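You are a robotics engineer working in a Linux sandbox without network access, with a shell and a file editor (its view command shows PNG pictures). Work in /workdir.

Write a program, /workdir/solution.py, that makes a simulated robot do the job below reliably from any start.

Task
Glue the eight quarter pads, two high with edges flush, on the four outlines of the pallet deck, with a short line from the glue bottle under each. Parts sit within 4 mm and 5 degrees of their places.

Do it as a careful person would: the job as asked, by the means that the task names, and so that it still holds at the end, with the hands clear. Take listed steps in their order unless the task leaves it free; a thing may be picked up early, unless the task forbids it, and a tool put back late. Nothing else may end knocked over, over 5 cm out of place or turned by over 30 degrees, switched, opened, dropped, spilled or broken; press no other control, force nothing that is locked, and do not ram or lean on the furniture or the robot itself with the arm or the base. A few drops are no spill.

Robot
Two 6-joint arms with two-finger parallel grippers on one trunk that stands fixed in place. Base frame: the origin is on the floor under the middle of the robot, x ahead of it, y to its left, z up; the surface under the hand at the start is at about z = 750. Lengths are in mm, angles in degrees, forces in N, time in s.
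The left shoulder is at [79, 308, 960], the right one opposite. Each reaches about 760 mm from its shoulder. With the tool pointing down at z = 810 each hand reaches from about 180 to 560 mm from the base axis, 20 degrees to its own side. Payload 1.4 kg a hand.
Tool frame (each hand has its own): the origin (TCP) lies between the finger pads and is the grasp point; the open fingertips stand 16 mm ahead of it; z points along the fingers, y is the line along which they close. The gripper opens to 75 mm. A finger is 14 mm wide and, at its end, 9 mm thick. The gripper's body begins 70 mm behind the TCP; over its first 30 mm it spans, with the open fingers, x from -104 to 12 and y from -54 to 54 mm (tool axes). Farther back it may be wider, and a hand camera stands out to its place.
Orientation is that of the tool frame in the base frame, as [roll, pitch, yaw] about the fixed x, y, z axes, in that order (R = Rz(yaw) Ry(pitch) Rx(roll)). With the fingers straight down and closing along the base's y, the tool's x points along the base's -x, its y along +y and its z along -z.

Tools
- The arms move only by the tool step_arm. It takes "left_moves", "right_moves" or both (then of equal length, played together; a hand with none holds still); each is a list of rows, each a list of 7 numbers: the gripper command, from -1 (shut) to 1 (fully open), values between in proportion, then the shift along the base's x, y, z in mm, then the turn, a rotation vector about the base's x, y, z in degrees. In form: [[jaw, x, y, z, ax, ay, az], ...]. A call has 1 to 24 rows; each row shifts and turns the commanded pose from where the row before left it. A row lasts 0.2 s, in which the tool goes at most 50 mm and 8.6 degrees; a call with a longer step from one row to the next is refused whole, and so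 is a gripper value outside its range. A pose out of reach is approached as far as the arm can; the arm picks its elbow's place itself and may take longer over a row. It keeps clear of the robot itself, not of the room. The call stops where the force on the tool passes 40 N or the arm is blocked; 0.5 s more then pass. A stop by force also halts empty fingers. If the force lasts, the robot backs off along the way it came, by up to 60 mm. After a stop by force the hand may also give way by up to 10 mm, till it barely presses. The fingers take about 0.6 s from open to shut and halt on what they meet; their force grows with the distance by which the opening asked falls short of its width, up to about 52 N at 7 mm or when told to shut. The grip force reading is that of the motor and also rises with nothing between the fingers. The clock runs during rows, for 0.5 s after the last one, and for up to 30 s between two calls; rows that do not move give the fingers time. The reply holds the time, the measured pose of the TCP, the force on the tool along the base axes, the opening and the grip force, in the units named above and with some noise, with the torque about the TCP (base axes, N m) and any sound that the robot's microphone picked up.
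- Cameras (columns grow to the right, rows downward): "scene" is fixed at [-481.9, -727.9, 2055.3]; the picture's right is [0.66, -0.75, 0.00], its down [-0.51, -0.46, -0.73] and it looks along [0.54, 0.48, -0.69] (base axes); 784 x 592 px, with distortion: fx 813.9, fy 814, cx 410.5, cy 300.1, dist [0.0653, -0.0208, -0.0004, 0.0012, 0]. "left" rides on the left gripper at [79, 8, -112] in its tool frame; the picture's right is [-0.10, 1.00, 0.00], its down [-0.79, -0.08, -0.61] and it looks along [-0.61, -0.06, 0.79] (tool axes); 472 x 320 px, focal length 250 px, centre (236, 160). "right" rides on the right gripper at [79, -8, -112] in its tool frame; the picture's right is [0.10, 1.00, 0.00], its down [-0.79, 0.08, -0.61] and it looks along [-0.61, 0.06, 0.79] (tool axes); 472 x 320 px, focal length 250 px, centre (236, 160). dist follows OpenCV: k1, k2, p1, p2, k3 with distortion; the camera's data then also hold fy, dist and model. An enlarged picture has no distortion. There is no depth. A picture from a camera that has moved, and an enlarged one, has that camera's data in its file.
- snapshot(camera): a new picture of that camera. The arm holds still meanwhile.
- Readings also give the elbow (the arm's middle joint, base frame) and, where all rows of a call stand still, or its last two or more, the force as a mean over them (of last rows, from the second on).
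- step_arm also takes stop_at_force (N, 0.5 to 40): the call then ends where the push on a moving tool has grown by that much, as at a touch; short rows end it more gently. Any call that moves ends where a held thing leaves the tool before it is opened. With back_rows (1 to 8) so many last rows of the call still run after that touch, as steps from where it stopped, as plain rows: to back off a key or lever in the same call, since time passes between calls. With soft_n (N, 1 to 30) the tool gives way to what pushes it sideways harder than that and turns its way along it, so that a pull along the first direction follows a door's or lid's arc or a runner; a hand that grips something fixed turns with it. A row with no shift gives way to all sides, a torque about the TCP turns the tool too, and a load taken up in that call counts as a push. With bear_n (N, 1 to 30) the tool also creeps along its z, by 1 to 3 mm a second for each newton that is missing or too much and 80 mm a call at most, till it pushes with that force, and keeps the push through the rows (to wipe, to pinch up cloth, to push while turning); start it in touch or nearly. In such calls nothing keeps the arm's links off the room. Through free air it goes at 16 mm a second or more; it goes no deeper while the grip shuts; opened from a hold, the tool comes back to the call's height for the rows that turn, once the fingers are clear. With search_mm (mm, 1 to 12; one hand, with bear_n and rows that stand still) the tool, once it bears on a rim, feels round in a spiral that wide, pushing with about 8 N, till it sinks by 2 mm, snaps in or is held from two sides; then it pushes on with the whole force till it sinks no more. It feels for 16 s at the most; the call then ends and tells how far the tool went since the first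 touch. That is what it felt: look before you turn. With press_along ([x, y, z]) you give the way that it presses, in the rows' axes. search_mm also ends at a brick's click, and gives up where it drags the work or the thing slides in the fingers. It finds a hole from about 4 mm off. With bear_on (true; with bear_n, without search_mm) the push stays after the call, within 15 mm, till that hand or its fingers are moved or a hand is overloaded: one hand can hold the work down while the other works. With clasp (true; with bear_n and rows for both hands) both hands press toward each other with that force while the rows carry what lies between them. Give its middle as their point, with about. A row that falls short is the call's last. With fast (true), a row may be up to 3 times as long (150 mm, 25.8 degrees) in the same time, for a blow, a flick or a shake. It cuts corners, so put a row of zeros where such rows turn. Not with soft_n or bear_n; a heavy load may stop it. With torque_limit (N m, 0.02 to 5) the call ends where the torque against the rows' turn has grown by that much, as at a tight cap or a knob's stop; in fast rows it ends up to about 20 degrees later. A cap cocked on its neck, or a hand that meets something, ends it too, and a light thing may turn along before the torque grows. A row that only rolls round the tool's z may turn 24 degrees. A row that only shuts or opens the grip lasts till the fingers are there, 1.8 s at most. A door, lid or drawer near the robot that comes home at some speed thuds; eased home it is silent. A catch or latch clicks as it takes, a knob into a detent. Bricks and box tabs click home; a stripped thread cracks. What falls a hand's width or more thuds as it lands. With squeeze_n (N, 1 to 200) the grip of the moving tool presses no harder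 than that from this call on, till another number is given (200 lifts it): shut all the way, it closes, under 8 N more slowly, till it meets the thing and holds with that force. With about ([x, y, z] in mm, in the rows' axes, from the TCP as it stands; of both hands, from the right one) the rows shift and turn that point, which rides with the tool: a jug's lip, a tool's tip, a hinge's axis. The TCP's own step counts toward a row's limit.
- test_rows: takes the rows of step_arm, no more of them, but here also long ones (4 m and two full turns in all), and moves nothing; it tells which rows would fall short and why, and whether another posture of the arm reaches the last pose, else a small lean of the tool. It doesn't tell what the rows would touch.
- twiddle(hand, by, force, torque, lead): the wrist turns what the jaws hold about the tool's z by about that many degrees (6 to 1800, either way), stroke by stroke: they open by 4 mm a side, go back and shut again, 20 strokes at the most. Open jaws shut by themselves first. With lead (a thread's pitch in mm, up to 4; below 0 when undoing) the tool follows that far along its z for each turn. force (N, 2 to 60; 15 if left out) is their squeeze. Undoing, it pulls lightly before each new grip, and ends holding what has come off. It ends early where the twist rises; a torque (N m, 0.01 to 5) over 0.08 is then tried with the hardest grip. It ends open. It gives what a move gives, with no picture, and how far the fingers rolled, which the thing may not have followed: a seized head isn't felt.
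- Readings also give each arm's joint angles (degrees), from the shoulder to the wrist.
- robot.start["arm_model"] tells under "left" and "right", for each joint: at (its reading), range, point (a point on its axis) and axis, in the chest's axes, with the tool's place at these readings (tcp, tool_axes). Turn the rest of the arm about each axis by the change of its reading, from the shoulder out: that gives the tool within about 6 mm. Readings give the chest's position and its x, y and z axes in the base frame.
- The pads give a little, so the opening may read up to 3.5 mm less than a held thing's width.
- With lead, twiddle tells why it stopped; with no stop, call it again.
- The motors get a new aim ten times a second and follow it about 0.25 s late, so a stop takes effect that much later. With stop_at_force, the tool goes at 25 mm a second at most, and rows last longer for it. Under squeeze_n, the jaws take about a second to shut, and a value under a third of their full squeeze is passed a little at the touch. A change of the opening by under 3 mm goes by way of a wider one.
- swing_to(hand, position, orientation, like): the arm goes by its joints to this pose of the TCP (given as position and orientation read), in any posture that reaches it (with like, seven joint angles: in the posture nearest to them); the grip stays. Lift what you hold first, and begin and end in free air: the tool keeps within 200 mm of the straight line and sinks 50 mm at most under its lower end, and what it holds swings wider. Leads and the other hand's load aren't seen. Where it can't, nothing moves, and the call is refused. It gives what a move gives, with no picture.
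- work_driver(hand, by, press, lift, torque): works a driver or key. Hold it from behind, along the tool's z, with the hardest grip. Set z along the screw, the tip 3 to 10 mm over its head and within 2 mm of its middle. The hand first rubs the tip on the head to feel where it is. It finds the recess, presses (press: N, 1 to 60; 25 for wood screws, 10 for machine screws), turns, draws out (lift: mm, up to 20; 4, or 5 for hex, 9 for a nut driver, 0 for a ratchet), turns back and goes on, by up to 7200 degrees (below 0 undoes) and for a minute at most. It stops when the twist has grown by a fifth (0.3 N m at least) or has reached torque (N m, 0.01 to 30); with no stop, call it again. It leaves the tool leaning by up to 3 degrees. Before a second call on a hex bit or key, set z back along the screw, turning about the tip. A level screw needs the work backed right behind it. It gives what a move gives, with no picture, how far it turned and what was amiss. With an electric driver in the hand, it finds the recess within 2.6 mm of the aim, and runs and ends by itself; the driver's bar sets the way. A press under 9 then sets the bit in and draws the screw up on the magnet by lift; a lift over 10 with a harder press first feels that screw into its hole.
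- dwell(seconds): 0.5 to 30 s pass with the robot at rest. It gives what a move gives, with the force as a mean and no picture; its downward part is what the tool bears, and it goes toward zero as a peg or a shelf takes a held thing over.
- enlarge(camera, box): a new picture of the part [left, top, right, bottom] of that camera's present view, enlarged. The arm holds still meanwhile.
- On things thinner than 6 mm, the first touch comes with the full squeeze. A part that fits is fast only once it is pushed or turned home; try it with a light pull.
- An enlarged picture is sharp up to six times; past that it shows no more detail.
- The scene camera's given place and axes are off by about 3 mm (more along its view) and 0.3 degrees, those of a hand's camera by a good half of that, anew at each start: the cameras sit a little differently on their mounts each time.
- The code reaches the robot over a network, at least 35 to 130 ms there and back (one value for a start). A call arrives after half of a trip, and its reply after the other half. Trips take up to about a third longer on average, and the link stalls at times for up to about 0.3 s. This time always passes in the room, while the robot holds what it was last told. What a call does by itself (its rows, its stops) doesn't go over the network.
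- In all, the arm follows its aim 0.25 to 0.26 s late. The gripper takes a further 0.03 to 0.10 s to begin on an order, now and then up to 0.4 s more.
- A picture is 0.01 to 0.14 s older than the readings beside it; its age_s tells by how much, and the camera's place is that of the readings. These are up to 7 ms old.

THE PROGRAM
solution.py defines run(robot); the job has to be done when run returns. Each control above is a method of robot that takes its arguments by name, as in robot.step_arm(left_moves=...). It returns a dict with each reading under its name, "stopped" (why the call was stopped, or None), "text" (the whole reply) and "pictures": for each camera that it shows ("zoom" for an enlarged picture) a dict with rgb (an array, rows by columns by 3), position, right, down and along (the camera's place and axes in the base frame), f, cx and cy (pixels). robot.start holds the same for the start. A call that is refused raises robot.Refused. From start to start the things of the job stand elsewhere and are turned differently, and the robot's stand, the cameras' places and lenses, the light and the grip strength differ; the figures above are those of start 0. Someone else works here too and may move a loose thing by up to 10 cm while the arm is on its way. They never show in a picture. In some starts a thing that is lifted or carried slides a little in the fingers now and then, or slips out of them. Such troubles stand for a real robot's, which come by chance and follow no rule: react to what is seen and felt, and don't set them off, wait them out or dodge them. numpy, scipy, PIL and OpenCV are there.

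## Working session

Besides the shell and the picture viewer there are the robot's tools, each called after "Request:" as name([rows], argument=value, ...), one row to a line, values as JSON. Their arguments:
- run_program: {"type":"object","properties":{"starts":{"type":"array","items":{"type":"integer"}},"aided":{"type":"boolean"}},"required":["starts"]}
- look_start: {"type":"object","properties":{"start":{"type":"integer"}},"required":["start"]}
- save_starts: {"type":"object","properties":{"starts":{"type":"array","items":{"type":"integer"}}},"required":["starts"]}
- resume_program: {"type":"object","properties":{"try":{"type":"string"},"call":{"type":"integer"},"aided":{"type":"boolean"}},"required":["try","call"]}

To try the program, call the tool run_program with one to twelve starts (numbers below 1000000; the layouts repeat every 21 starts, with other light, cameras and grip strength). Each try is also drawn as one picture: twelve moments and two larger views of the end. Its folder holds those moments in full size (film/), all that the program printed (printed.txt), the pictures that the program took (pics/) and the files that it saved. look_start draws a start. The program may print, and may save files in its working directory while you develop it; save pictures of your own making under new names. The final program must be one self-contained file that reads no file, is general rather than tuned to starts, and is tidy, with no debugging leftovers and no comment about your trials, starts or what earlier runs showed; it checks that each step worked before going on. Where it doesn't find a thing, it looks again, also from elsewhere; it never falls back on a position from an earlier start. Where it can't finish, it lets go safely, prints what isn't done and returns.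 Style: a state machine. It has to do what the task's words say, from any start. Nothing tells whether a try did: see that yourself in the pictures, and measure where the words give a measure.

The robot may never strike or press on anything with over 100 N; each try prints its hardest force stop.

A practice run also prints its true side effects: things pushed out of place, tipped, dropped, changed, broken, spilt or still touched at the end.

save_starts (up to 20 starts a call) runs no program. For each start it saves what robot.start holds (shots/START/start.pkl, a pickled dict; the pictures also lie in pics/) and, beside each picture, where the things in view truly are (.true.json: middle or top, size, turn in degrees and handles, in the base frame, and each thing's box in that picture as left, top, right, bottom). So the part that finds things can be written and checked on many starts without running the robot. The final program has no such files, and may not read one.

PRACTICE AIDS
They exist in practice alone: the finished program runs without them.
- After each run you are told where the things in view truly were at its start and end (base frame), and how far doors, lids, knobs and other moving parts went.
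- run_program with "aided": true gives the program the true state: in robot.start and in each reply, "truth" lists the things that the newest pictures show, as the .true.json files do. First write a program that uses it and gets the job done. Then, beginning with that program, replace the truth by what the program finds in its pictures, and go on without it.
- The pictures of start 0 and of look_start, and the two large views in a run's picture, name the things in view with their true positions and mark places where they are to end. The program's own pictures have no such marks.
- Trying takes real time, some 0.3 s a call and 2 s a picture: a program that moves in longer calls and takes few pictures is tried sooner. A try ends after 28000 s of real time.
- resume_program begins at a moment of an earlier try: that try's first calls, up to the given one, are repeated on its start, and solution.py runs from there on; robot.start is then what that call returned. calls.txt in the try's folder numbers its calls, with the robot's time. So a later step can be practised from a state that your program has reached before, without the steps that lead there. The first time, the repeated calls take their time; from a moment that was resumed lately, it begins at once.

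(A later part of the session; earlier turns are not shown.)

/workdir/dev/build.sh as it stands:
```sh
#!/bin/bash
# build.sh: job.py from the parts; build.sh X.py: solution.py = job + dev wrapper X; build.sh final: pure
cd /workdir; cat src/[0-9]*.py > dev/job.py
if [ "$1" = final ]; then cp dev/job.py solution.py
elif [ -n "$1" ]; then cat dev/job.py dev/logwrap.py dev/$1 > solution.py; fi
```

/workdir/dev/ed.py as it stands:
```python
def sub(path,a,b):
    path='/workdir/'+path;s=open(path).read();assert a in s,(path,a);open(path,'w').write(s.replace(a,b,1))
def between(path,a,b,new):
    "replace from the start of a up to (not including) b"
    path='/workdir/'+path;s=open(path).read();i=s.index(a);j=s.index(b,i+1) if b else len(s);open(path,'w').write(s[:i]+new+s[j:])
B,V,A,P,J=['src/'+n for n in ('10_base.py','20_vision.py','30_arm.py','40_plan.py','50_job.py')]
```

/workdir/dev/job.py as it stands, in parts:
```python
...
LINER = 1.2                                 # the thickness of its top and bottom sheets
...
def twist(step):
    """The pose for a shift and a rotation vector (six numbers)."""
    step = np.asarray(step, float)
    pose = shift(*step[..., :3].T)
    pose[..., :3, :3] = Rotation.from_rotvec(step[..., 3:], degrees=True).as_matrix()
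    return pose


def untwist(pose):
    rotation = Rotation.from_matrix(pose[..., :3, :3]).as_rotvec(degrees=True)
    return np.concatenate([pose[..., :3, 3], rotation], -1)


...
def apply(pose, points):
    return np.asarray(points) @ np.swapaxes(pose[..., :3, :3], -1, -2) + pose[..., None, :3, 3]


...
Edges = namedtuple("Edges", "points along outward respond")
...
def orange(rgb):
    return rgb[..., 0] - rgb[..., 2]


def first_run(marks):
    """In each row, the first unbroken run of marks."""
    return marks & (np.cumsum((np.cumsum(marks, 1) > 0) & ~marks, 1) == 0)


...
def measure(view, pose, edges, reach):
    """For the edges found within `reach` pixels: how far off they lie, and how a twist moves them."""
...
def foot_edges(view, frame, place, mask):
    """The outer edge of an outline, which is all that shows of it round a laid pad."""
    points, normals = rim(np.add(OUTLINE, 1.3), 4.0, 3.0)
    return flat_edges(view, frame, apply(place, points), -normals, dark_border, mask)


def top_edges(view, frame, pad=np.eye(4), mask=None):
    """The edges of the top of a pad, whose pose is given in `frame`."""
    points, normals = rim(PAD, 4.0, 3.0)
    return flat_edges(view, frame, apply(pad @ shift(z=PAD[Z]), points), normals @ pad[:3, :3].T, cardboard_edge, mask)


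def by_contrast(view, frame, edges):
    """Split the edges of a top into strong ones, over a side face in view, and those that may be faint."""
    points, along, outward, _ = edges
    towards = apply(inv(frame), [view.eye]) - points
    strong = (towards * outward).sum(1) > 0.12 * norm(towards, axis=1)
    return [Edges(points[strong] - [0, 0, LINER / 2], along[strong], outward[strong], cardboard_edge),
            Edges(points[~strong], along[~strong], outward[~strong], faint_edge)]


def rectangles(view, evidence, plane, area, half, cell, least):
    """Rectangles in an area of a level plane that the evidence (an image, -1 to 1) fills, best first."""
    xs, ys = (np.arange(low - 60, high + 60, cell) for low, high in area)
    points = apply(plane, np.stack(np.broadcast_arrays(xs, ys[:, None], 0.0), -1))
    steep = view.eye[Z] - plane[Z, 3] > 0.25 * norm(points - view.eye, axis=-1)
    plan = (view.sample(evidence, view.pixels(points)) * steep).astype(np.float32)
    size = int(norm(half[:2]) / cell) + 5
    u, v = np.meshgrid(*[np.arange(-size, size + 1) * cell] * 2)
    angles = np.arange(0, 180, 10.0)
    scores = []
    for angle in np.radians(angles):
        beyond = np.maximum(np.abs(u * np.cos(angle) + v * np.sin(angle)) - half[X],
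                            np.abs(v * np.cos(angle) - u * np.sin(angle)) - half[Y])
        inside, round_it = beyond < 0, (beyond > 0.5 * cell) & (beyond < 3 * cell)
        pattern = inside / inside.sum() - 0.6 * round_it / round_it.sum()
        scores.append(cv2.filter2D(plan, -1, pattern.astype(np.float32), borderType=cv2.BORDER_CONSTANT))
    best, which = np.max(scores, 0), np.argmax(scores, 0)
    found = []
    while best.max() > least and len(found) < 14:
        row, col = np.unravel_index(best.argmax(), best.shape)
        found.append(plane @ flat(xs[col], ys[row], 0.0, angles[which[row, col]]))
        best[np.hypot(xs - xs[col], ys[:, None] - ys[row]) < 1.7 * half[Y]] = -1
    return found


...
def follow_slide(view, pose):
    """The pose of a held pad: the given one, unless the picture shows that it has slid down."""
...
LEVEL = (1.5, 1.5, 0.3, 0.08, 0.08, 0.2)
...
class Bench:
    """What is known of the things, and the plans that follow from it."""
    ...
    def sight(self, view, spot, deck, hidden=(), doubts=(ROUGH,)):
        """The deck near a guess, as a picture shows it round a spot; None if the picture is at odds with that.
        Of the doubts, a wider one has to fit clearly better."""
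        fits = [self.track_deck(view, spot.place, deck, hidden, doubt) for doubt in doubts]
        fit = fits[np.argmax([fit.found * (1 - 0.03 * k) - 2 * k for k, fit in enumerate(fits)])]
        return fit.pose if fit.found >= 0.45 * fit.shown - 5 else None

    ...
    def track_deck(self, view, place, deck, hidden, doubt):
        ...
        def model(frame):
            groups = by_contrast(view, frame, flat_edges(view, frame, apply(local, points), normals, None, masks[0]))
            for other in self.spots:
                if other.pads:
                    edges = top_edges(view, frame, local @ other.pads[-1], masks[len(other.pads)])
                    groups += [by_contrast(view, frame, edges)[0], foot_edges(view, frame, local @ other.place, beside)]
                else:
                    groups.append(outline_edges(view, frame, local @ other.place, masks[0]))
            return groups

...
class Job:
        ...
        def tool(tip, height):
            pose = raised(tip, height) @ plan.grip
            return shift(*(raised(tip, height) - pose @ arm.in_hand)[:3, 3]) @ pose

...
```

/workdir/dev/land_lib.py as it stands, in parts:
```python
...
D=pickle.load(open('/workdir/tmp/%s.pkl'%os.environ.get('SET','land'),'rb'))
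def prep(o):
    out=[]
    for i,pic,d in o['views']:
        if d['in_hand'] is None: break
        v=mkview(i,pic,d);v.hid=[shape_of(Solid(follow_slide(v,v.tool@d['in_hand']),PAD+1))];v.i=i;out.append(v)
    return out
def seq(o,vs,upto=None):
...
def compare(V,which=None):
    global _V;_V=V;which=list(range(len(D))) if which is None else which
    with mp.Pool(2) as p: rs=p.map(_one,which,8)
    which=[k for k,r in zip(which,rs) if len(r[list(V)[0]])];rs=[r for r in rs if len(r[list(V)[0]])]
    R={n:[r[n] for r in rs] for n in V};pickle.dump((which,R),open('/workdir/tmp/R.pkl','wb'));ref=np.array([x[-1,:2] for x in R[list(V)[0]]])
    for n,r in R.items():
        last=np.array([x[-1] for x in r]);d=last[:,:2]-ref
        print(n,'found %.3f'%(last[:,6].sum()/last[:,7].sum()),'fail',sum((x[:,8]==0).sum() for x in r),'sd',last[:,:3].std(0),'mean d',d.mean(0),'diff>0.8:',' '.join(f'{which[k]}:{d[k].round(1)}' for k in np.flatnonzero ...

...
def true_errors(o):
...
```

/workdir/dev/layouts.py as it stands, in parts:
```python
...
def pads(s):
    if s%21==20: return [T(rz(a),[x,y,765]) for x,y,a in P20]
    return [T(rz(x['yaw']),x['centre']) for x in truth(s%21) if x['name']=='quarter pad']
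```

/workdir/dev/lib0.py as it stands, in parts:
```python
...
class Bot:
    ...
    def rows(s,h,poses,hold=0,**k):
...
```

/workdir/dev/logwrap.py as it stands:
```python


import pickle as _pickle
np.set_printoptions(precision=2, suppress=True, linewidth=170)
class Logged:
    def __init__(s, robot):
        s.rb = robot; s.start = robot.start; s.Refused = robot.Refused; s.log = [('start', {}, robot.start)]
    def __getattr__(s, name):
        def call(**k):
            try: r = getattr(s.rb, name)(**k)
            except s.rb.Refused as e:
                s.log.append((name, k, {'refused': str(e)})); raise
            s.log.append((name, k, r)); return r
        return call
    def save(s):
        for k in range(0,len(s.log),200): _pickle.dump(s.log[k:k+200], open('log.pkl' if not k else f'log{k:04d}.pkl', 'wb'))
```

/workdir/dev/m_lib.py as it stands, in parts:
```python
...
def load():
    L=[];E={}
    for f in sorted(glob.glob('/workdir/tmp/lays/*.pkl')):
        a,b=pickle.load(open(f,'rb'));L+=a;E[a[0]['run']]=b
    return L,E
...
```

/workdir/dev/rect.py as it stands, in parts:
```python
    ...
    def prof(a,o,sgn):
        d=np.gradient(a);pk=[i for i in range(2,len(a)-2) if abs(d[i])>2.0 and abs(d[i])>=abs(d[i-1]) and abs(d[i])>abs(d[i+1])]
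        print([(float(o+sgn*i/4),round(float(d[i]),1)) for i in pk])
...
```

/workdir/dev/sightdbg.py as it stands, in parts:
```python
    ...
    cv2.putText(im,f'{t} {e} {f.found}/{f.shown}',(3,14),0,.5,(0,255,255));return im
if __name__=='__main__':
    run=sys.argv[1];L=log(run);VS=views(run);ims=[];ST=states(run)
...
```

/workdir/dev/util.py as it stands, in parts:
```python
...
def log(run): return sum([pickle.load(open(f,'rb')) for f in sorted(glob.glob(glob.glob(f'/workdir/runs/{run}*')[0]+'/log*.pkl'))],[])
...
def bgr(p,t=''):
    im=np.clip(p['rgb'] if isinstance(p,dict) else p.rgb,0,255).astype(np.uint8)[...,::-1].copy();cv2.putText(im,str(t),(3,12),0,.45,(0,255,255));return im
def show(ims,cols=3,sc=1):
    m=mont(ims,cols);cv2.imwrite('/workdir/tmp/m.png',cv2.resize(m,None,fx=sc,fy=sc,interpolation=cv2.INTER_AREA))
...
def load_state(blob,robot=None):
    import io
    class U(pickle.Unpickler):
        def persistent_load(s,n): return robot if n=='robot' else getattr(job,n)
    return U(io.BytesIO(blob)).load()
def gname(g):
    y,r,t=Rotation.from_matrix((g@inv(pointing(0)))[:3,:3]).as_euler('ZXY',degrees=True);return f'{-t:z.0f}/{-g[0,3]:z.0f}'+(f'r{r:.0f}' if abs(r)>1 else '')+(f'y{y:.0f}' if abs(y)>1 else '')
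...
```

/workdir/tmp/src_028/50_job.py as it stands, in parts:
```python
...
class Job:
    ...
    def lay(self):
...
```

View /workdir/tmp/m.png

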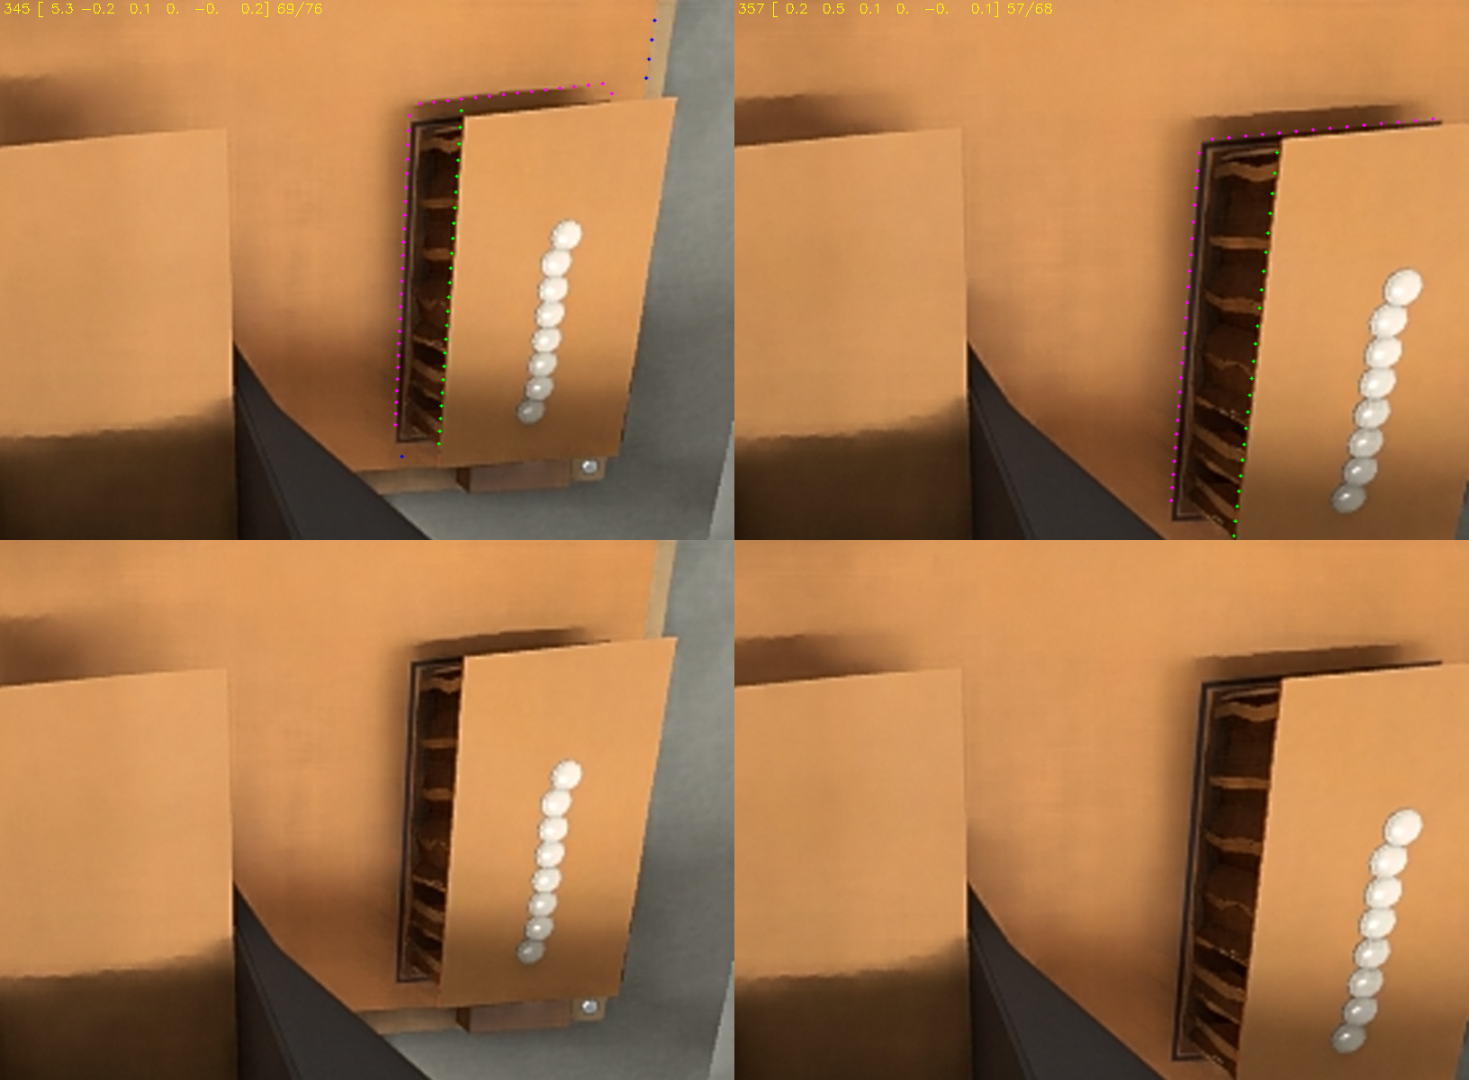

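```bash
cd /workdir/dev; cat > t73.py <<'EOF'
from land_lib import *
rng=np.random.default_rng(1);P=[];old=job.dark_border
def dark_border(p): P.append(p);return old(p)
def strips(k,n):
    o=D[k];vs=prep(o)
    if len(vs)<=n: return None
    v,b,spot,deck,hid,doubts=seq(o,vs,n)
    rec=[];tk=job.track
    def tr(view,pose,model,*a):
        f=tk(view,pose,model,*a);rec.append((f,model));return f
    job.track=tr;b.sight(v,spot,b.deck,hid,(LEVEL,));job.track=tk
    f,model=rec[0];P.clear()
    for e in model(f.pose):
        if e.respond is old and len(e.points): measure(v,f.pose,e._replace(respond=dark_border),8)
    if not P: return None
    p=np.vstack(P)[:60];p=np.pad(p,((0,60-len(p)),(0,0),(0,0)))
    t=np.clip(orange(p)/(p[...,0]+10)*400,0,255)
    im=np.hstack([np.clip(p[...,::-1],0,255),np.repeat(t[...,None],3,2)]).astype(np.uint8);im[:,[22,67]]//=2
    im=cv2.resize(im,None,fx=2,fy=2,interpolation=cv2.INTER_NEAREST);cv2.putText(im,f'{k}',(0,118),0,.4,(0,255,255));return im
ims=[strips(158,0),strips(158,2)]+[strips(k,n) for k in rng.choice(len(D),60,False) for n in [int(rng.integers(3))]]
show([i for i in ims if i is not None][:48],8,1)
EOF
SET=land55 python t73.py
```

```text
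(no output)
```

View /workdir/tmp/m.png

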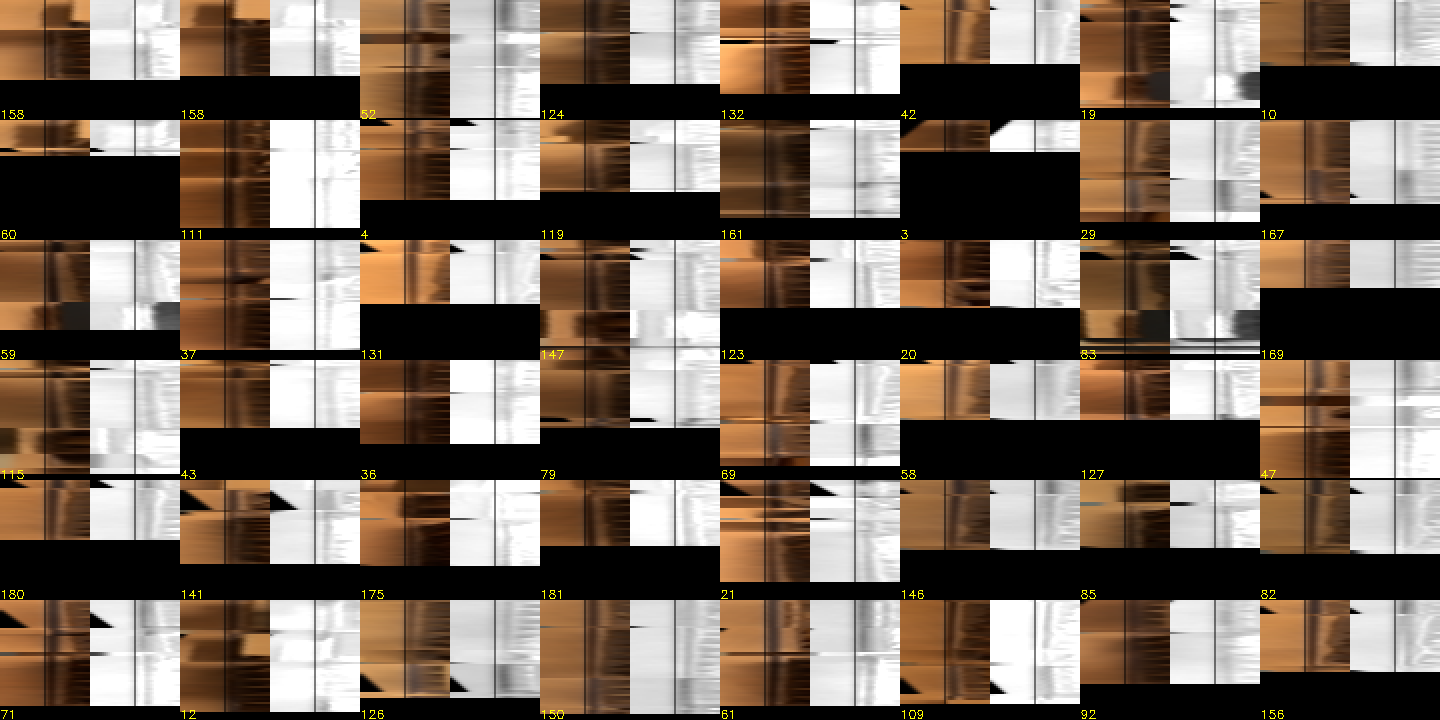

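```bash
cd /workdir/dev; cat > t74.py <<'EOF'
from land_lib import *
old=job.dark_border
def grab(k,n,vs,reach=8):
    o=D[k]
    J=load_state(o['blob']);b=J.bench;spot=J.task.spot;v=vs[n]
    rec=[];tk=job.track;P=[]
    def tr(view,pose,model,*a):
        f=tk(view,pose,model,*a);rec.append((f,model));return f
    def dark_border(p): P.append(p);return old(p)
    job.track=tr;b.sight(v,spot,b.deck,v.hid,(LEVEL,));job.track=tk
    f,model=rec[0]
    for e in model(f.pose):
        if e.respond is old and len(e.points): measure(v,f.pose,e._replace(respond=dark_border),reach)
    return np.vstack(P) if P else np.zeros((0,45,3))
def one(k):
    vs=prep(D[k]);return [grab(k,n,vs) for n in (0,2) if n<len(vs)]
with mp.Pool(2) as p: R=p.map(one,range(len(D)),8)
pickle.dump(R,open('/workdir/tmp/prof.pkl','wb'))
for p in (R[158][0][3],R[158][0][8],R[158][1][3],R[158][1][8]):
    print(orange(p).round().astype(int));print((100*orange(p)/(p[...,0]+10)).round().astype(int))
EOF
time SET=land55 python t74.py
```

```text
[127 126 126 126 126 125 125 124 124 123 122 122 121 121 121 121 120 120 118 116 112 106 100  93  86  81  78  76  75  75  75  75  75  77  81  87  95 104 112 118 123 125
 127 127 127]
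[58 58 58 58 58 58 58 58 58 58 58 58 58 58 58 58 58 58 58 57 56 56 58 61 64 64 63 62 62 62 62 63 65 67 68 64 58 53 51 52 54 55 55 56 56]
[128 127 127 126 126 125 124 124 123 122 122 122 121 121 120 119 117 113 109 103  96  88  81  74  70  67  65  65  64  64  64  65  68  73  81  91 101 111 120 126 129 131
 132 133 133]
[57 57 57 57 57 57 57 57 57 57 57 57 57 57 57 57 57 56 55 55 56 59 62 63 63 62 62 62 62 63 65 68 71 72 68 60 55 52 52 54 55 56 56 57 57]
[116 115 114 112 110 107 103  98  92  86  81  77  74  73  72  72  72  72  71  70  69  67  65  64  65  70  78  89 100 110 117 122 125 127 127 127 128 128 129 129 129 130
 130 130 130]
[58 58 58 58 58 57 57 57 59 62 64 64 64 63 63 63 64 64 64 64 63 63 65 69 72 70 62 55 51 50 52 53 54 55 55 55 55 55 56 56 56 56 56 56 56]
[115 115 114 112 108 103  97  90  83  76  72  69  68  67  66  66  66  66  66  65  63  62  61  62  66  74  86  98 110 120 126 130 132 132 132 132 132 132 132 132 132 132
 132 132 132]
[57 57 57 56 55 54 56 59 63 65 64 63 63 63 63 64 65 65 66 66 65 66 69 74 77 73 63 55 51 52 54 55 56 57 57 57 57 57 57 57 57 57 57 57 57]
real	0m33.627s
user	1m2.284s
sys	0m1.461s
```

```bash
cd /workdir/dev; ls ../runs | grep -E 'start10[0-9][0-9]' | tr '\n' ' '; ls -la ../tmp/land*.pkl; grep -l true_errors *.py; cat t66.py | head -30
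```

```text
053_start1008 053_start1010 053_start1011 053_start1012 053_start1015 053_start1017 053_start1018 053_start1019 053_start1025 053_start1026 -rw-r--r-- 1 agent agent 896461858 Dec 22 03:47 ../tmp/land.pkl
-rw-r--r-- 1 agent agent 238892207 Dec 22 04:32 ../tmp/land53.pkl
-rw-r--r-- 1 agent agent 534794545 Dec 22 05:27 ../tmp/land55.pkl
-rw-r--r-- 1 agent agent 533438655 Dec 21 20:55 ../tmp/landings.pkl
-rw-r--r-- 1 agent agent 280554507 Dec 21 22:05 ../tmp/landings41.pkl
land_lib.py
t63.py
from util import *
rows=[]
for line in open('ends.txt'):
    run,*n=line.split()
    if len(sys.argv)>1 and run[:3] not in sys.argv[1:]: continue
    T=np.array(n,float).reshape(8,3);ST=states(run);G={}
    for k in sorted(ST):
        if ST[k][0]=='check_pad': J=load_state(ST[k][1]);G[(J.bench.spots.index(J.task.spot),len(J.task.spot.pads)-1)]=(gname(J.task.grip),J.task.spot.pads[-1],J.task.spot.place)
    b=J.bench;M=np.array([G[k][1][:3,3] for k in G]);P=apply(inv(b.deck),T);P=P[norm(P[None]-M[:,None],axis=2).argmin(1)]
    w=np.array([1 if k[1]==0 else .5 for k in G])[:,None]
    x=least_squares(lambda x:(w*(apply(flat(x[0],x[1],0,x[2]),P)-M)[:,:2]).ravel(),[0,0,0],loss='soft_l1',f_scale=.7).x;P=apply(flat(x[0],x[1],0,x[2]),P)
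    for k,p,m in zip(G,P,M): rows.append((run[4:],k,G[k][0],(m-p)[:2],(p-G[k][2][:3,3])[:2]))
for lay in (0,1):
    for nm,f in (('flat',lambda t:-15<t<15),('20',lambda t:t==20),('steep',lambda t:t>20),('neg',lambda t:t<-15)):
        r=[x for x in rows if x[1][1]==lay and f(int(x[2].split('/')[0])) and not x[2].endswith('-20')]
        if r: print(lay,nm,len(r),'meas-true rms',np.sqrt(np.mean([x[3]**2 for x in r],0)),'true rms',np.sqrt(np.mean([x[4]**2 for x in r],0)))
r=[x for x in rows if x[2].endswith('-20')];print('back-20',[(x[2],x[1][1],x[3].round(1).tolist()) for x in r])
for x in sorted(rows,key=lambda x:-norm(x[4]))[:14]: print(x[0],x[1],x[2],'meas-true',x[3].round(1),'true',x[4].round(1))
```

```bash
cd /workdir/dev; rm ../tmp/landings.pkl ../tmp/landings41.pkl; cat t63.py; cat > t75.py <<'EOF'
from land_lib import *
import inspect,textwrap
old_border=job.dark_border;old_track=Bench.track_deck
def variant(a,b):
    s=textwrap.dedent(inspect.getsource(old_track));assert a in s;ns={};exec(s.replace(a,b),job.__dict__,ns);return ns['track_deck']
faint=variant('[by_contrast(view, frame, edges)[0], foot','[*by_contrast(view, frame, edges), foot')
def luma(p): return np.log(p@np.float32([.3,.59,.11])+12)
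def mk(th,share):
    def dark_border(p):
        level=luma(p);drop=(level[:,3:-9]-level[:,9:-3])*(orange(p)[:,:-12]>.3*p[:,:-12,0]+5)
        return drop*first_run(drop>np.maximum(th,share*drop.max(1,keepdims=True)))
    return dark_border
def setup(tr,db):
    def f(): Bench.track_deck=tr;job.dark_border=db
    return f
V=dict(old=setup(old_track,old_border),faint=setup(faint,old_border),luma=setup(old_track,mk(.15,.42)),luma6=setup(old_track,mk(.15,.65)),both=setup(faint,mk(.15,.65)))
if __name__=='__main__':
    compare(V)
    which,R=pickle.load(open('/workdir/tmp/R.pkl','rb'));T=[];M={n:[] for n in V};lay=[]
    for j,k in enumerate(which):
        o=D[k]
        try: t=true_errors(o)
        except Exception as e: continue
        J=load_state(o['blob']);b=J.bench;spot=J.task.spot;vs=prep(o);v=vs[-1];pad=follow_slide(v,v.tool@v.d['in_hand'])
        T.append(t[:2]);lay.append(len(spot.pads))
        for n in V: M[n].append(untwist(inv(b.deck@spot.place@twist(R[n][j][-1,:6])@inv(spot.place)@J.task.goal)@pad)[:2])
    T=np.array(T);lay=np.array(lay)
    for n in V:
        e=np.array(M[n])-T;print(n,[np.sqrt((e[lay==l]**2).mean(0)) for l in (0,1)],np.abs(e).max(0),len(e))
EOF
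time SET=land53 python t75.py
```

```text
from land_lib import *
rows=[]
for k,o in enumerate(D):
    if 'after' not in o: continue
    J=load_state(o['blob']);A=load_state(o['after']);s=J.bench.spots.index(J.task.spot)
    tr=open(f"/workdir/runs/{o['run']}/trace.txt").read();i=o['views'][-1][0]
    e=np.array(re.search(rf'#{i}   sight.*err \[(.*)\]',tr)[1].split(),float);t=true_errors(o)
    v=prep(o)[-1];pad=v.tool@v.d['in_hand'];ray=apply(inv(pad),[v.eye])[0]-[-50,0,-15]
    rows.append([k,len(J.task.spot.pads),*(e[:3]-t),e[2],ray[0]/ray[2],t[0],t[1],t[2],e[3],e[4]]);o['g']=gname(J.task.grip)
R=np.array(rows);pickle.dump(R,open('/workdir/tmp/R63.pkl','wb'))
for lay in (0,1): r=R[R[:,1]==lay];print('layer',lay,'meas-true mean',r[:,2:5].mean(0),'sd',r[:,2:5].std(0),'true sd',r[:,7:10].std(0),'ztrue',r[:,9].mean())
for r in R[np.argsort(-np.hypot(R[:,2],R[:,3]))[:14]]: o=D[int(r[0])];print(int(r[0]),o['run'][9:],o['g'],int(r[1]),'d',r[2:5].round(1),'ez %.1f slope %.2f'%(r[5],r[6]),'true',r[7:9].round(1),'rot',r[10:].round(1))
print('corr dx vs dz*slope',np.corrcoef(R[:,2],R[:,4]*R[:,6])[0,1],'dx vs dz',np.corrcoef(R[:,2],R[:,4])[0,1],'dx vs pitch',np.corrcoef(R[:,2],R[:,11])[0,1],'dy vs roll',np.corrcoef(R[:,3],R[:,10])[0,1])
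old found 0.922 fail 0 sd [1.02 0.97 0.51] mean d [0. 0.] diff>0.8: 
faint found 0.904 fail 0 sd [1.13 1.02 0.53] mean d [0.08 0.02] diff>0.8: 7:[ 2.4 -0.6] 71:[ 2.2 -0.1] 77:[1.5 0.2]
luma found 0.911 fail 0 sd [1.04 0.92 0.48] mean d [ 0.03 -0.  ] diff>0.8: 7:[ 1.3 -0.4] 69:[-1. -0.] 71:[1.4 0.4]
luma6 found 0.910 fail 0 sd [1.05 0.93 0.5 ] mean d [ 0.01 -0.01] diff>0.8: 7:[ 1.5 -0.3]
both found 0.894 fail 0 sd [1.09 0.95 0.49] mean d [0.05 0.04] diff>0.8: 71:[2.5 0. ]
old [array([0.67, 0.9 ]), array([1.06, 0.71])] [3.93 2.51] 80
faint [array([0.64, 0.92]), array([1.16, 0.74])] [4.4  2.53] 80
luma [array([0.65, 0.92]), array([1.02, 0.72])] [3.03 2.56] 80
luma6 [array([0.67, 0.92]), array([0.98, 0.75])] [3.23 2.56] 80
both [array([0.64, 0.93]), array([1.17, 0.72])] [4.33 2.56] 80
real	4m9.370s
user	7m57.535s
sys	0m1.001s
```

```bash
cd /workdir/dev; cat > t76.py <<'EOF'
from t75 import *
which=[k for k,o in enumerate(D) if len(load_state(o['blob']).task.spot.pads)]
compare({n:V[n] for n in ('old','faint','luma6')},which)
which,R=pickle.load(open('/workdir/tmp/R.pkl','rb'))
for j,k in enumerate(which):
    if max(np.abs(R[n][j][:,:2]).max() for n in R)>3: print(k,D[k]['run'],gname(load_state(D[k]['blob']).task.grip),*[f'{n} {R[n][j][0,:2]} {R[n][j][-1,:2]}' for n in R])
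EOF
time SET=land55 python t76.py
```

```text
old found 0.914 fail 0 sd [1.39 1.16 0.45] mean d [0. 0.] diff>0.8: 
faint found 0.916 fail 0 sd [1.29 1.16 0.49] mean d [-0.06  0.04] diff>0.8: 13:[ 0.9 -0.5] 103:[-0.3  2.1] 125:[0.4 1.1] 158:[-4.8  0.1]
luma6 found 0.896 fail 0 sd [1.4  1.1  0.44] mean d [-0.02  0.01] diff>0.8: 
60 054_start121 -20/24 old [ 6.01 -4.62] [ 4.85 -5.63] faint [ 5.9  -4.18] [ 4.88 -4.86] luma6 [ 5.69 -4.24] [ 4.64 -4.91]
62 054_start121 0/0 old [2.87 0.69] [3.81 2.01] faint [2.92 0.75] [3.89 1.71] luma6 [2.9  0.94] [3.81 2.25]
103 055_start126 35/0 old [-0.41  1.07] [0.55 0.37] faint [2.51 1.03] [0.22 2.49] luma6 [-0.45  0.97] [0.61 1.12]
125 055_start129 35/12 old [-1.32  2.57] [0.94 1.71] faint [-2.05  2.34] [1.38 2.79] luma6 [-1.3   2.04] [0.97 1.72]
158 055_start134 -20/0 old [ 5.27 -0.18] [5.13 0.25] faint [ 0.67 -0.46] [0.31 0.34] luma6 [ 5.08 -0.35] [4.96 0.04]
real	3m22.300s
user	6m15.525s
sys	0m1.761s
```

```bash
cd /workdir/dev; cat > e.py <<'EOF'
from ed import *
sub(P,'''                    edges = top_edges(view, frame, local @ other.pads[-1], masks[len(other.pads)])
                    groups += [by_contrast(view, frame, edges)[0], foot_edges(view, frame, local @ other.place, beside)]
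''','''                    edges = top_edges(view, frame, local @ other.pads[-1], masks[len(other.pads)])
                    groups += [*by_contrast(view, frame, edges, 0.75), foot_edges(view, frame, local @ other.place, beside)]
''')
between(V,'def by_contrast(','def rectangles(','''def by_contrast(view, frame, edges, steepness=0.0):
    """Split the edges of a top into strong ones, over a side face in view, and those that may be faint.
    Of the faint ones, only those count that are seen from so steeply above (a sine)."""
    points, along, outward, _ = edges
    towards = apply(inv(frame), [view.eye]) - points
    towards /= norm(towards, axis=1, keepdims=True)
    strong = (towards * outward).sum(1) > 0.12
    faint = ~strong & (towards[:, Z] > steepness)
    return [Edges(points[strong] - [0, 0, LINER / 2], along[strong], outward[strong], cardboard_edge),
            Edges(points[faint], along[faint], outward[faint], faint_edge)]


''')
EOF
PYTHONPATH=. python e.py; ./build.sh
sed -i "s/^faint=variant.*/none=variant('edges, 0.75','edges, 1.0')/; s/^V=dict.*/V=dict(old=setup(none,old_border),steep=setup(old_track,old_border),both=setup(old_track,mk(.15,.55)))/" t75.py; sed -i "s/for n in ('old','faint','luma6')/for n in ('old','steep')/" t76.py; time SET=land53 python t75.py;  SET=land55 python t76.py
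```

```text
old found 0.922 fail 0 sd [1.02 0.97 0.51] mean d [0. 0.] diff>0.8: 
steep found 0.921 fail 0 sd [1.02 0.98 0.5 ] mean d [ 0.   -0.02] diff>0.8: 
both found 0.910 fail 0 sd [1.05 0.93 0.5 ] mean d [ 0.03 -0.02] diff>0.8: 7:[ 1.4 -0.5]
old [array([0.67, 0.9 ]), array([1.06, 0.71])] [3.93 2.51] 80
steep [array([0.67, 0.9 ]), array([1.05, 0.71])] [3.93 2.51] 80
both [array([0.67, 0.92]), array([1.06, 0.75])] [3.83 2.56] 80
old found 0.914 fail 0 sd [1.39 1.16 0.45] mean d [0. 0.] diff>0.8: 
steep found 0.916 fail 0 sd [1.27 1.13 0.48] mean d [-0.04  0.01] diff>0.8: 44:[ 1.5 -0.1] 158:[-4.8  0.1]
15 054_start115 10/0 old [2.56 0.6 ] [0.5  0.06] steep [ 3.   -0.13] [ 0.83 -0.46]
60 054_start121 -20/24 old [ 6.01 -4.62] [ 4.85 -5.63] steep [ 5.87 -4.19] [ 4.87 -4.87]
62 054_start121 0/0 old [2.87 0.69] [3.81 2.01] steep [2.88 0.74] [3.81 2.03]
125 055_start129 35/12 old [-1.32  2.57] [0.94 1.71] steep [-1.32  2.57] [0.94 1.71]
158 055_start134 -20/0 old [ 5.27 -0.18] [5.13 0.25] steep [ 0.67 -0.46] [0.31 0.34]
real	2m47.898s
user	5m5.267s
sys	0m1.166s
```

```bash
cd /workdir/runs; grep -n -B12 -A14 'stopped' 055_start128/trace.txt | cut -c1-200 | head -70; grep -c RESYNC 055_*/trace.txt; grep -h -i 'RESYNC\|wide' 055_*/trace.txt | head -30 | cut -c1-200
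```

```text
67- 389.2 #201 == bring_pad right
68- 393.1 #203   sight [ 0.2 -1.2 -0.4 -0.  -0.   0. ] 86 99 err [ 2.75 -1.89 48.59  0.09 -0.34  0.36]
69- 395.5 #205   sight [ 0.1 -1.9 -0.5 -0.  -0.   0. ] 96 104 err [ 4.66 -3.6  11.27 -0.86 -1.33 -0.06]
70- 398.0 #207 == lower_pad right
71- 404.1 #214   sight [ 0.6 -1.3 -0.5 -0.1 -0.  -0.1] 105 125 err [ 1.22 -0.1   3.06 -0.1  -0.48 -0.03]
72- 408.0 #218   sight [ 1.  -1.1 -1.  -0.1 -0.1 -0.2] 101 120 err [ 0.22  1.07  0.93  0.38 -0.3   0.05]
73- 408.0 #218 == fix_pad right
74- 421.5 #223 laid 3 [-0.22 -1.07 15.    0.    0.    0.05]
75- 421.5 #223 == check_pad right
76- 421.5 #224   sight [ 0.7 -1.5 -0.6 -0.1  0.1 -0.3] 165 197 err 
77- 421.5 #224 == pick right [607. -65.] t36 b12 r0 y-0 -> [335. -85.] 31
78- 436.1 #232 == set_down right
79: 444.3 #237 !! trouble the right arm was stopped: stopped in row 1 (right hand): the force on the tool passed its limit at 40 N (the readings are from after the stop); the commanded pose is now the
80- 444.3 #237 == recover right
81- 449.2 #240 == survey left
82- 480.4 #255 pads [(605, 187, 7), (313, 501, 2), (301, -194, 4), (332, -87, 2)] bottle [593.56  69.5 ]
83- 480.4 #255 == take_bottle left
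84- 500.3 #263   hand [ 0.78 -0.23  0.29 -0.3   0.34 -0.3 ] 41.1 (54, 56)
85- 500.3 #263 == draw_lines left
86- 503.3 #265   hand [ 0.76 -0.16  0.4  -0.39  0.5  -0.23] 41.1 (52, 56)
87- 517.6 #271   hand [ 0.71 -0.29  0.41 -0.4   0.43 -0.22] 41.0 (52, 56)
88- 531.6 #277   hand [ 0.78 -0.6   0.5  -0.33  0.85 -0.28] 41.0 (46, 56)
89- 550.1 #286   hand [ 0.74 -0.32  0.32 -0.45  0.52 -0.18] 41.0 (51, 56)
90- 561.9 #290 == return_bottle left
91- 565.1 #292   hand [ 0.79 -0.24  0.31 -0.23  0.67 -0.36] 41.0 (53, 56)
92- 570.9 #296   hand [ 0.75 -0.25  0.33 -0.36  0.79 -0.25] 41.0 (31, 31)
93- 574.5 #299 == inspect_glue left
055_start126/trace.txt:0
055_start127/trace.txt:0
055_start128/trace.txt:0
055_start129/trace.txt:0
055_start130/trace.txt:0
055_start131/trace.txt:0
055_start132/trace.txt:0
055_start133/trace.txt:0
055_start134/trace.txt:0
055_start135/trace.txt:0
055_start136/trace.txt:0
055_start137/trace.txt:0
 250.1 #95   wide 10.3 [-1.   0.6 -9.5  0.6  1.1 -0. ] [ 0.1  1.  -0.5  0.3  0.1 -0.1] [-0.1  0.   0.1  0.4 -0.1  0.1]
 231.7 #93   wide 9.6 [-2.5  0.4 -8.4  0.5  1.2 -0.2] [ 0.   0.6  0.3  0.1 -0.4 -0.2] [ 0.  -0.  -0.3  0.6  0.2  0.1]
 465.6 #239   wide 11.4 [ -2.6  -1.2 -10.6  -0.3   1.    0.1] [-0.   0.8  0.9 -0.2  0.2 -0.1] [-0.  -0.2  0.1 -0.3 -0.1 -0.1]
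 569.3 #285   wide 10.0 [ 2.1 -2.1  8.9 -0.9 -0.7 -0. ] [ 0.1 -0.3 -0.4 -0.3 -0.1  0.2] [-0.1 -0.2 -0.4  0.5 -0.2 -0.1]
 598.6 #298   wide 10.2 [ 0.1 -1.8  9.6 -0.8 -0.6 -0.2] [ 0.1 -0.5 -0.2  0.5 -0.3  0. ] [-0.  -0.5  0.  -0.3  0.  -0.1]
 219.2 #90   wide 12.8 [ -0.8  -0.5 -12.    0.5   1.4   0. ] [ 0.1  1.3 -0.3 -0.   0.   0.2] [ 0.   0.2 -0.2  0.6 -0.1 -0.1]
 229.6 #104   wide 9.1 [-4.5  0.7 -6.9  0.2  1.2  0.1] [0.2 0.3 0.5 0.5 0.6 0.6] [-0.2  0.   0.2 -0.3 -0.5 -0.5]
 149.6 #58   wide 10.0 [ 0.3 -3.  -9.  -0.8  0.5  0. ] [-0.2  0.9  0.5 -0.2 -0.  -0.3] [ 0.  -0.3 -0.1  0.2 -0.1  0. ]
```

```bash
cd /workdir/dev; cat > t77.py <<'EOF'
from util import *
run=sys.argv[1];L=log(run);lo,hi=map(int,sys.argv[2:4]);ims=[]
for i in range(lo,hi+1):
    n,k,r=L[i]
    if n=='snapshot': ims.append(bgr(r['pictures'][k['camera']],i));continue
    h=[x[:-6] for x in k if x.endswith('_moves')];h=h[0] if h else 'right';rows=np.array(k.get(h+'_moves',[[0]*7]))
    print(i,n,h,len(rows),'jaw',rows[0,0].round(2),rows[:,1:].sum(0),'->',r[h+'_position'],r[h+'_orientation'],'F',r[h+'_force'],'w',r[h+'_gripper_width'],r['stopped'] and r['stopped'][:40],re.findall(r'[Ss]ound[^\n]*',r['text']))
show(ims,3)
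EOF
python t77.py 055_start128 230 241
```

```text
230 step_arm right 7 jaw 1.0 [ -4.4   -4.2  -39.5   -1.07   0.79  -0.45] -> [601.9, -42.9, 782.4] [174.1, 38.7, -175.9] F [0.0, 0.3, 0.9] w 75.1 None []
231 step_arm right 2 jaw -1.0 [0. 0. 0. 0. 0. 0.] -> [602.4, -43.2, 780.0] [174.2, 38.8, -175.6] F [-2.3, -1.8, 0.6] w 52.3 None []
232 step_arm right 6 jaw -1.0 [ 8.9  -3.8  76.7   1.91 -1.2  -1.01] -> [603.8, -48.0, 833.6] [173.9, 38.1, -176.1] F [7.1, 3.6, -2.5] w 52.3 None []
233 step_arm right 14 jaw -1.0 [-280.5   -23.3    -7.     -1.33   -3.03   38.8 ] -> [328.4, -72.8, 837.4] [176.2, 40.8, -137.3] F [2.5, 1.8, -1.2] w 52.3 None []
235 step_arm right 6 jaw -1.0 [ -4.1   -1.8  -55.5   -1.05   1.42   0.24] -> [325.0, -70.9, 789.6] [175.9, 40.4, -136.7] F [0.3, -1.2, 2.8] w 52.3 None []
236 step_arm right 6 jaw -1.0 [  1.7   -8.1  -13.4   -0.73   0.79  -2.23] -> [327.1, -75.1, 780.8] [176.0, 40.2, -137.6] F [-2.8, -1.2, 6.8] w 52.3 None []
237 step_arm right 2 jaw 1.0 [0. 0. 0. 0. 0. 0.] -> [324.2, -73.4, 780.6] [175.5, 39.9, -137.6] F [-1.7, -0.9, 2.2] w 68.1 stopped in row 1 (right hand): the force []
238 dwell right 1 jaw 0 [0 0 0 0 0 0] -> [325.8, -73.1, 781.2] [175.6, 40.2, -137.6] F [0.3, 0.9, 0.9] w 67.2 None []
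239 step_arm right 2 jaw 1.0 [0. 0. 0. 0. 0. 0.] -> [325.8, -73.1, 781.1] [175.6, 40.2, -137.6] F [0.0, -1.0, 0.3] w 74.7 None []
240 step_arm right 10 jaw 1.0 [ 6.2  -0.3  68.    0.57 -1.13  0.21] -> [329.3, -76.1, 841.3] [176.1, 40.4, -137.5] F [1.0, -0.6, -1.5] w 74.7 None []
241 step_arm right 21 jaw 1.0 [-134.5  -450.8   175.1     1.87   15.95 -104.98] -> [199.5, -525.5, 1023.1] [177.2, 23.2, 118.9] F [1.7, -2.6, 1.6] w 74.7 None []
```

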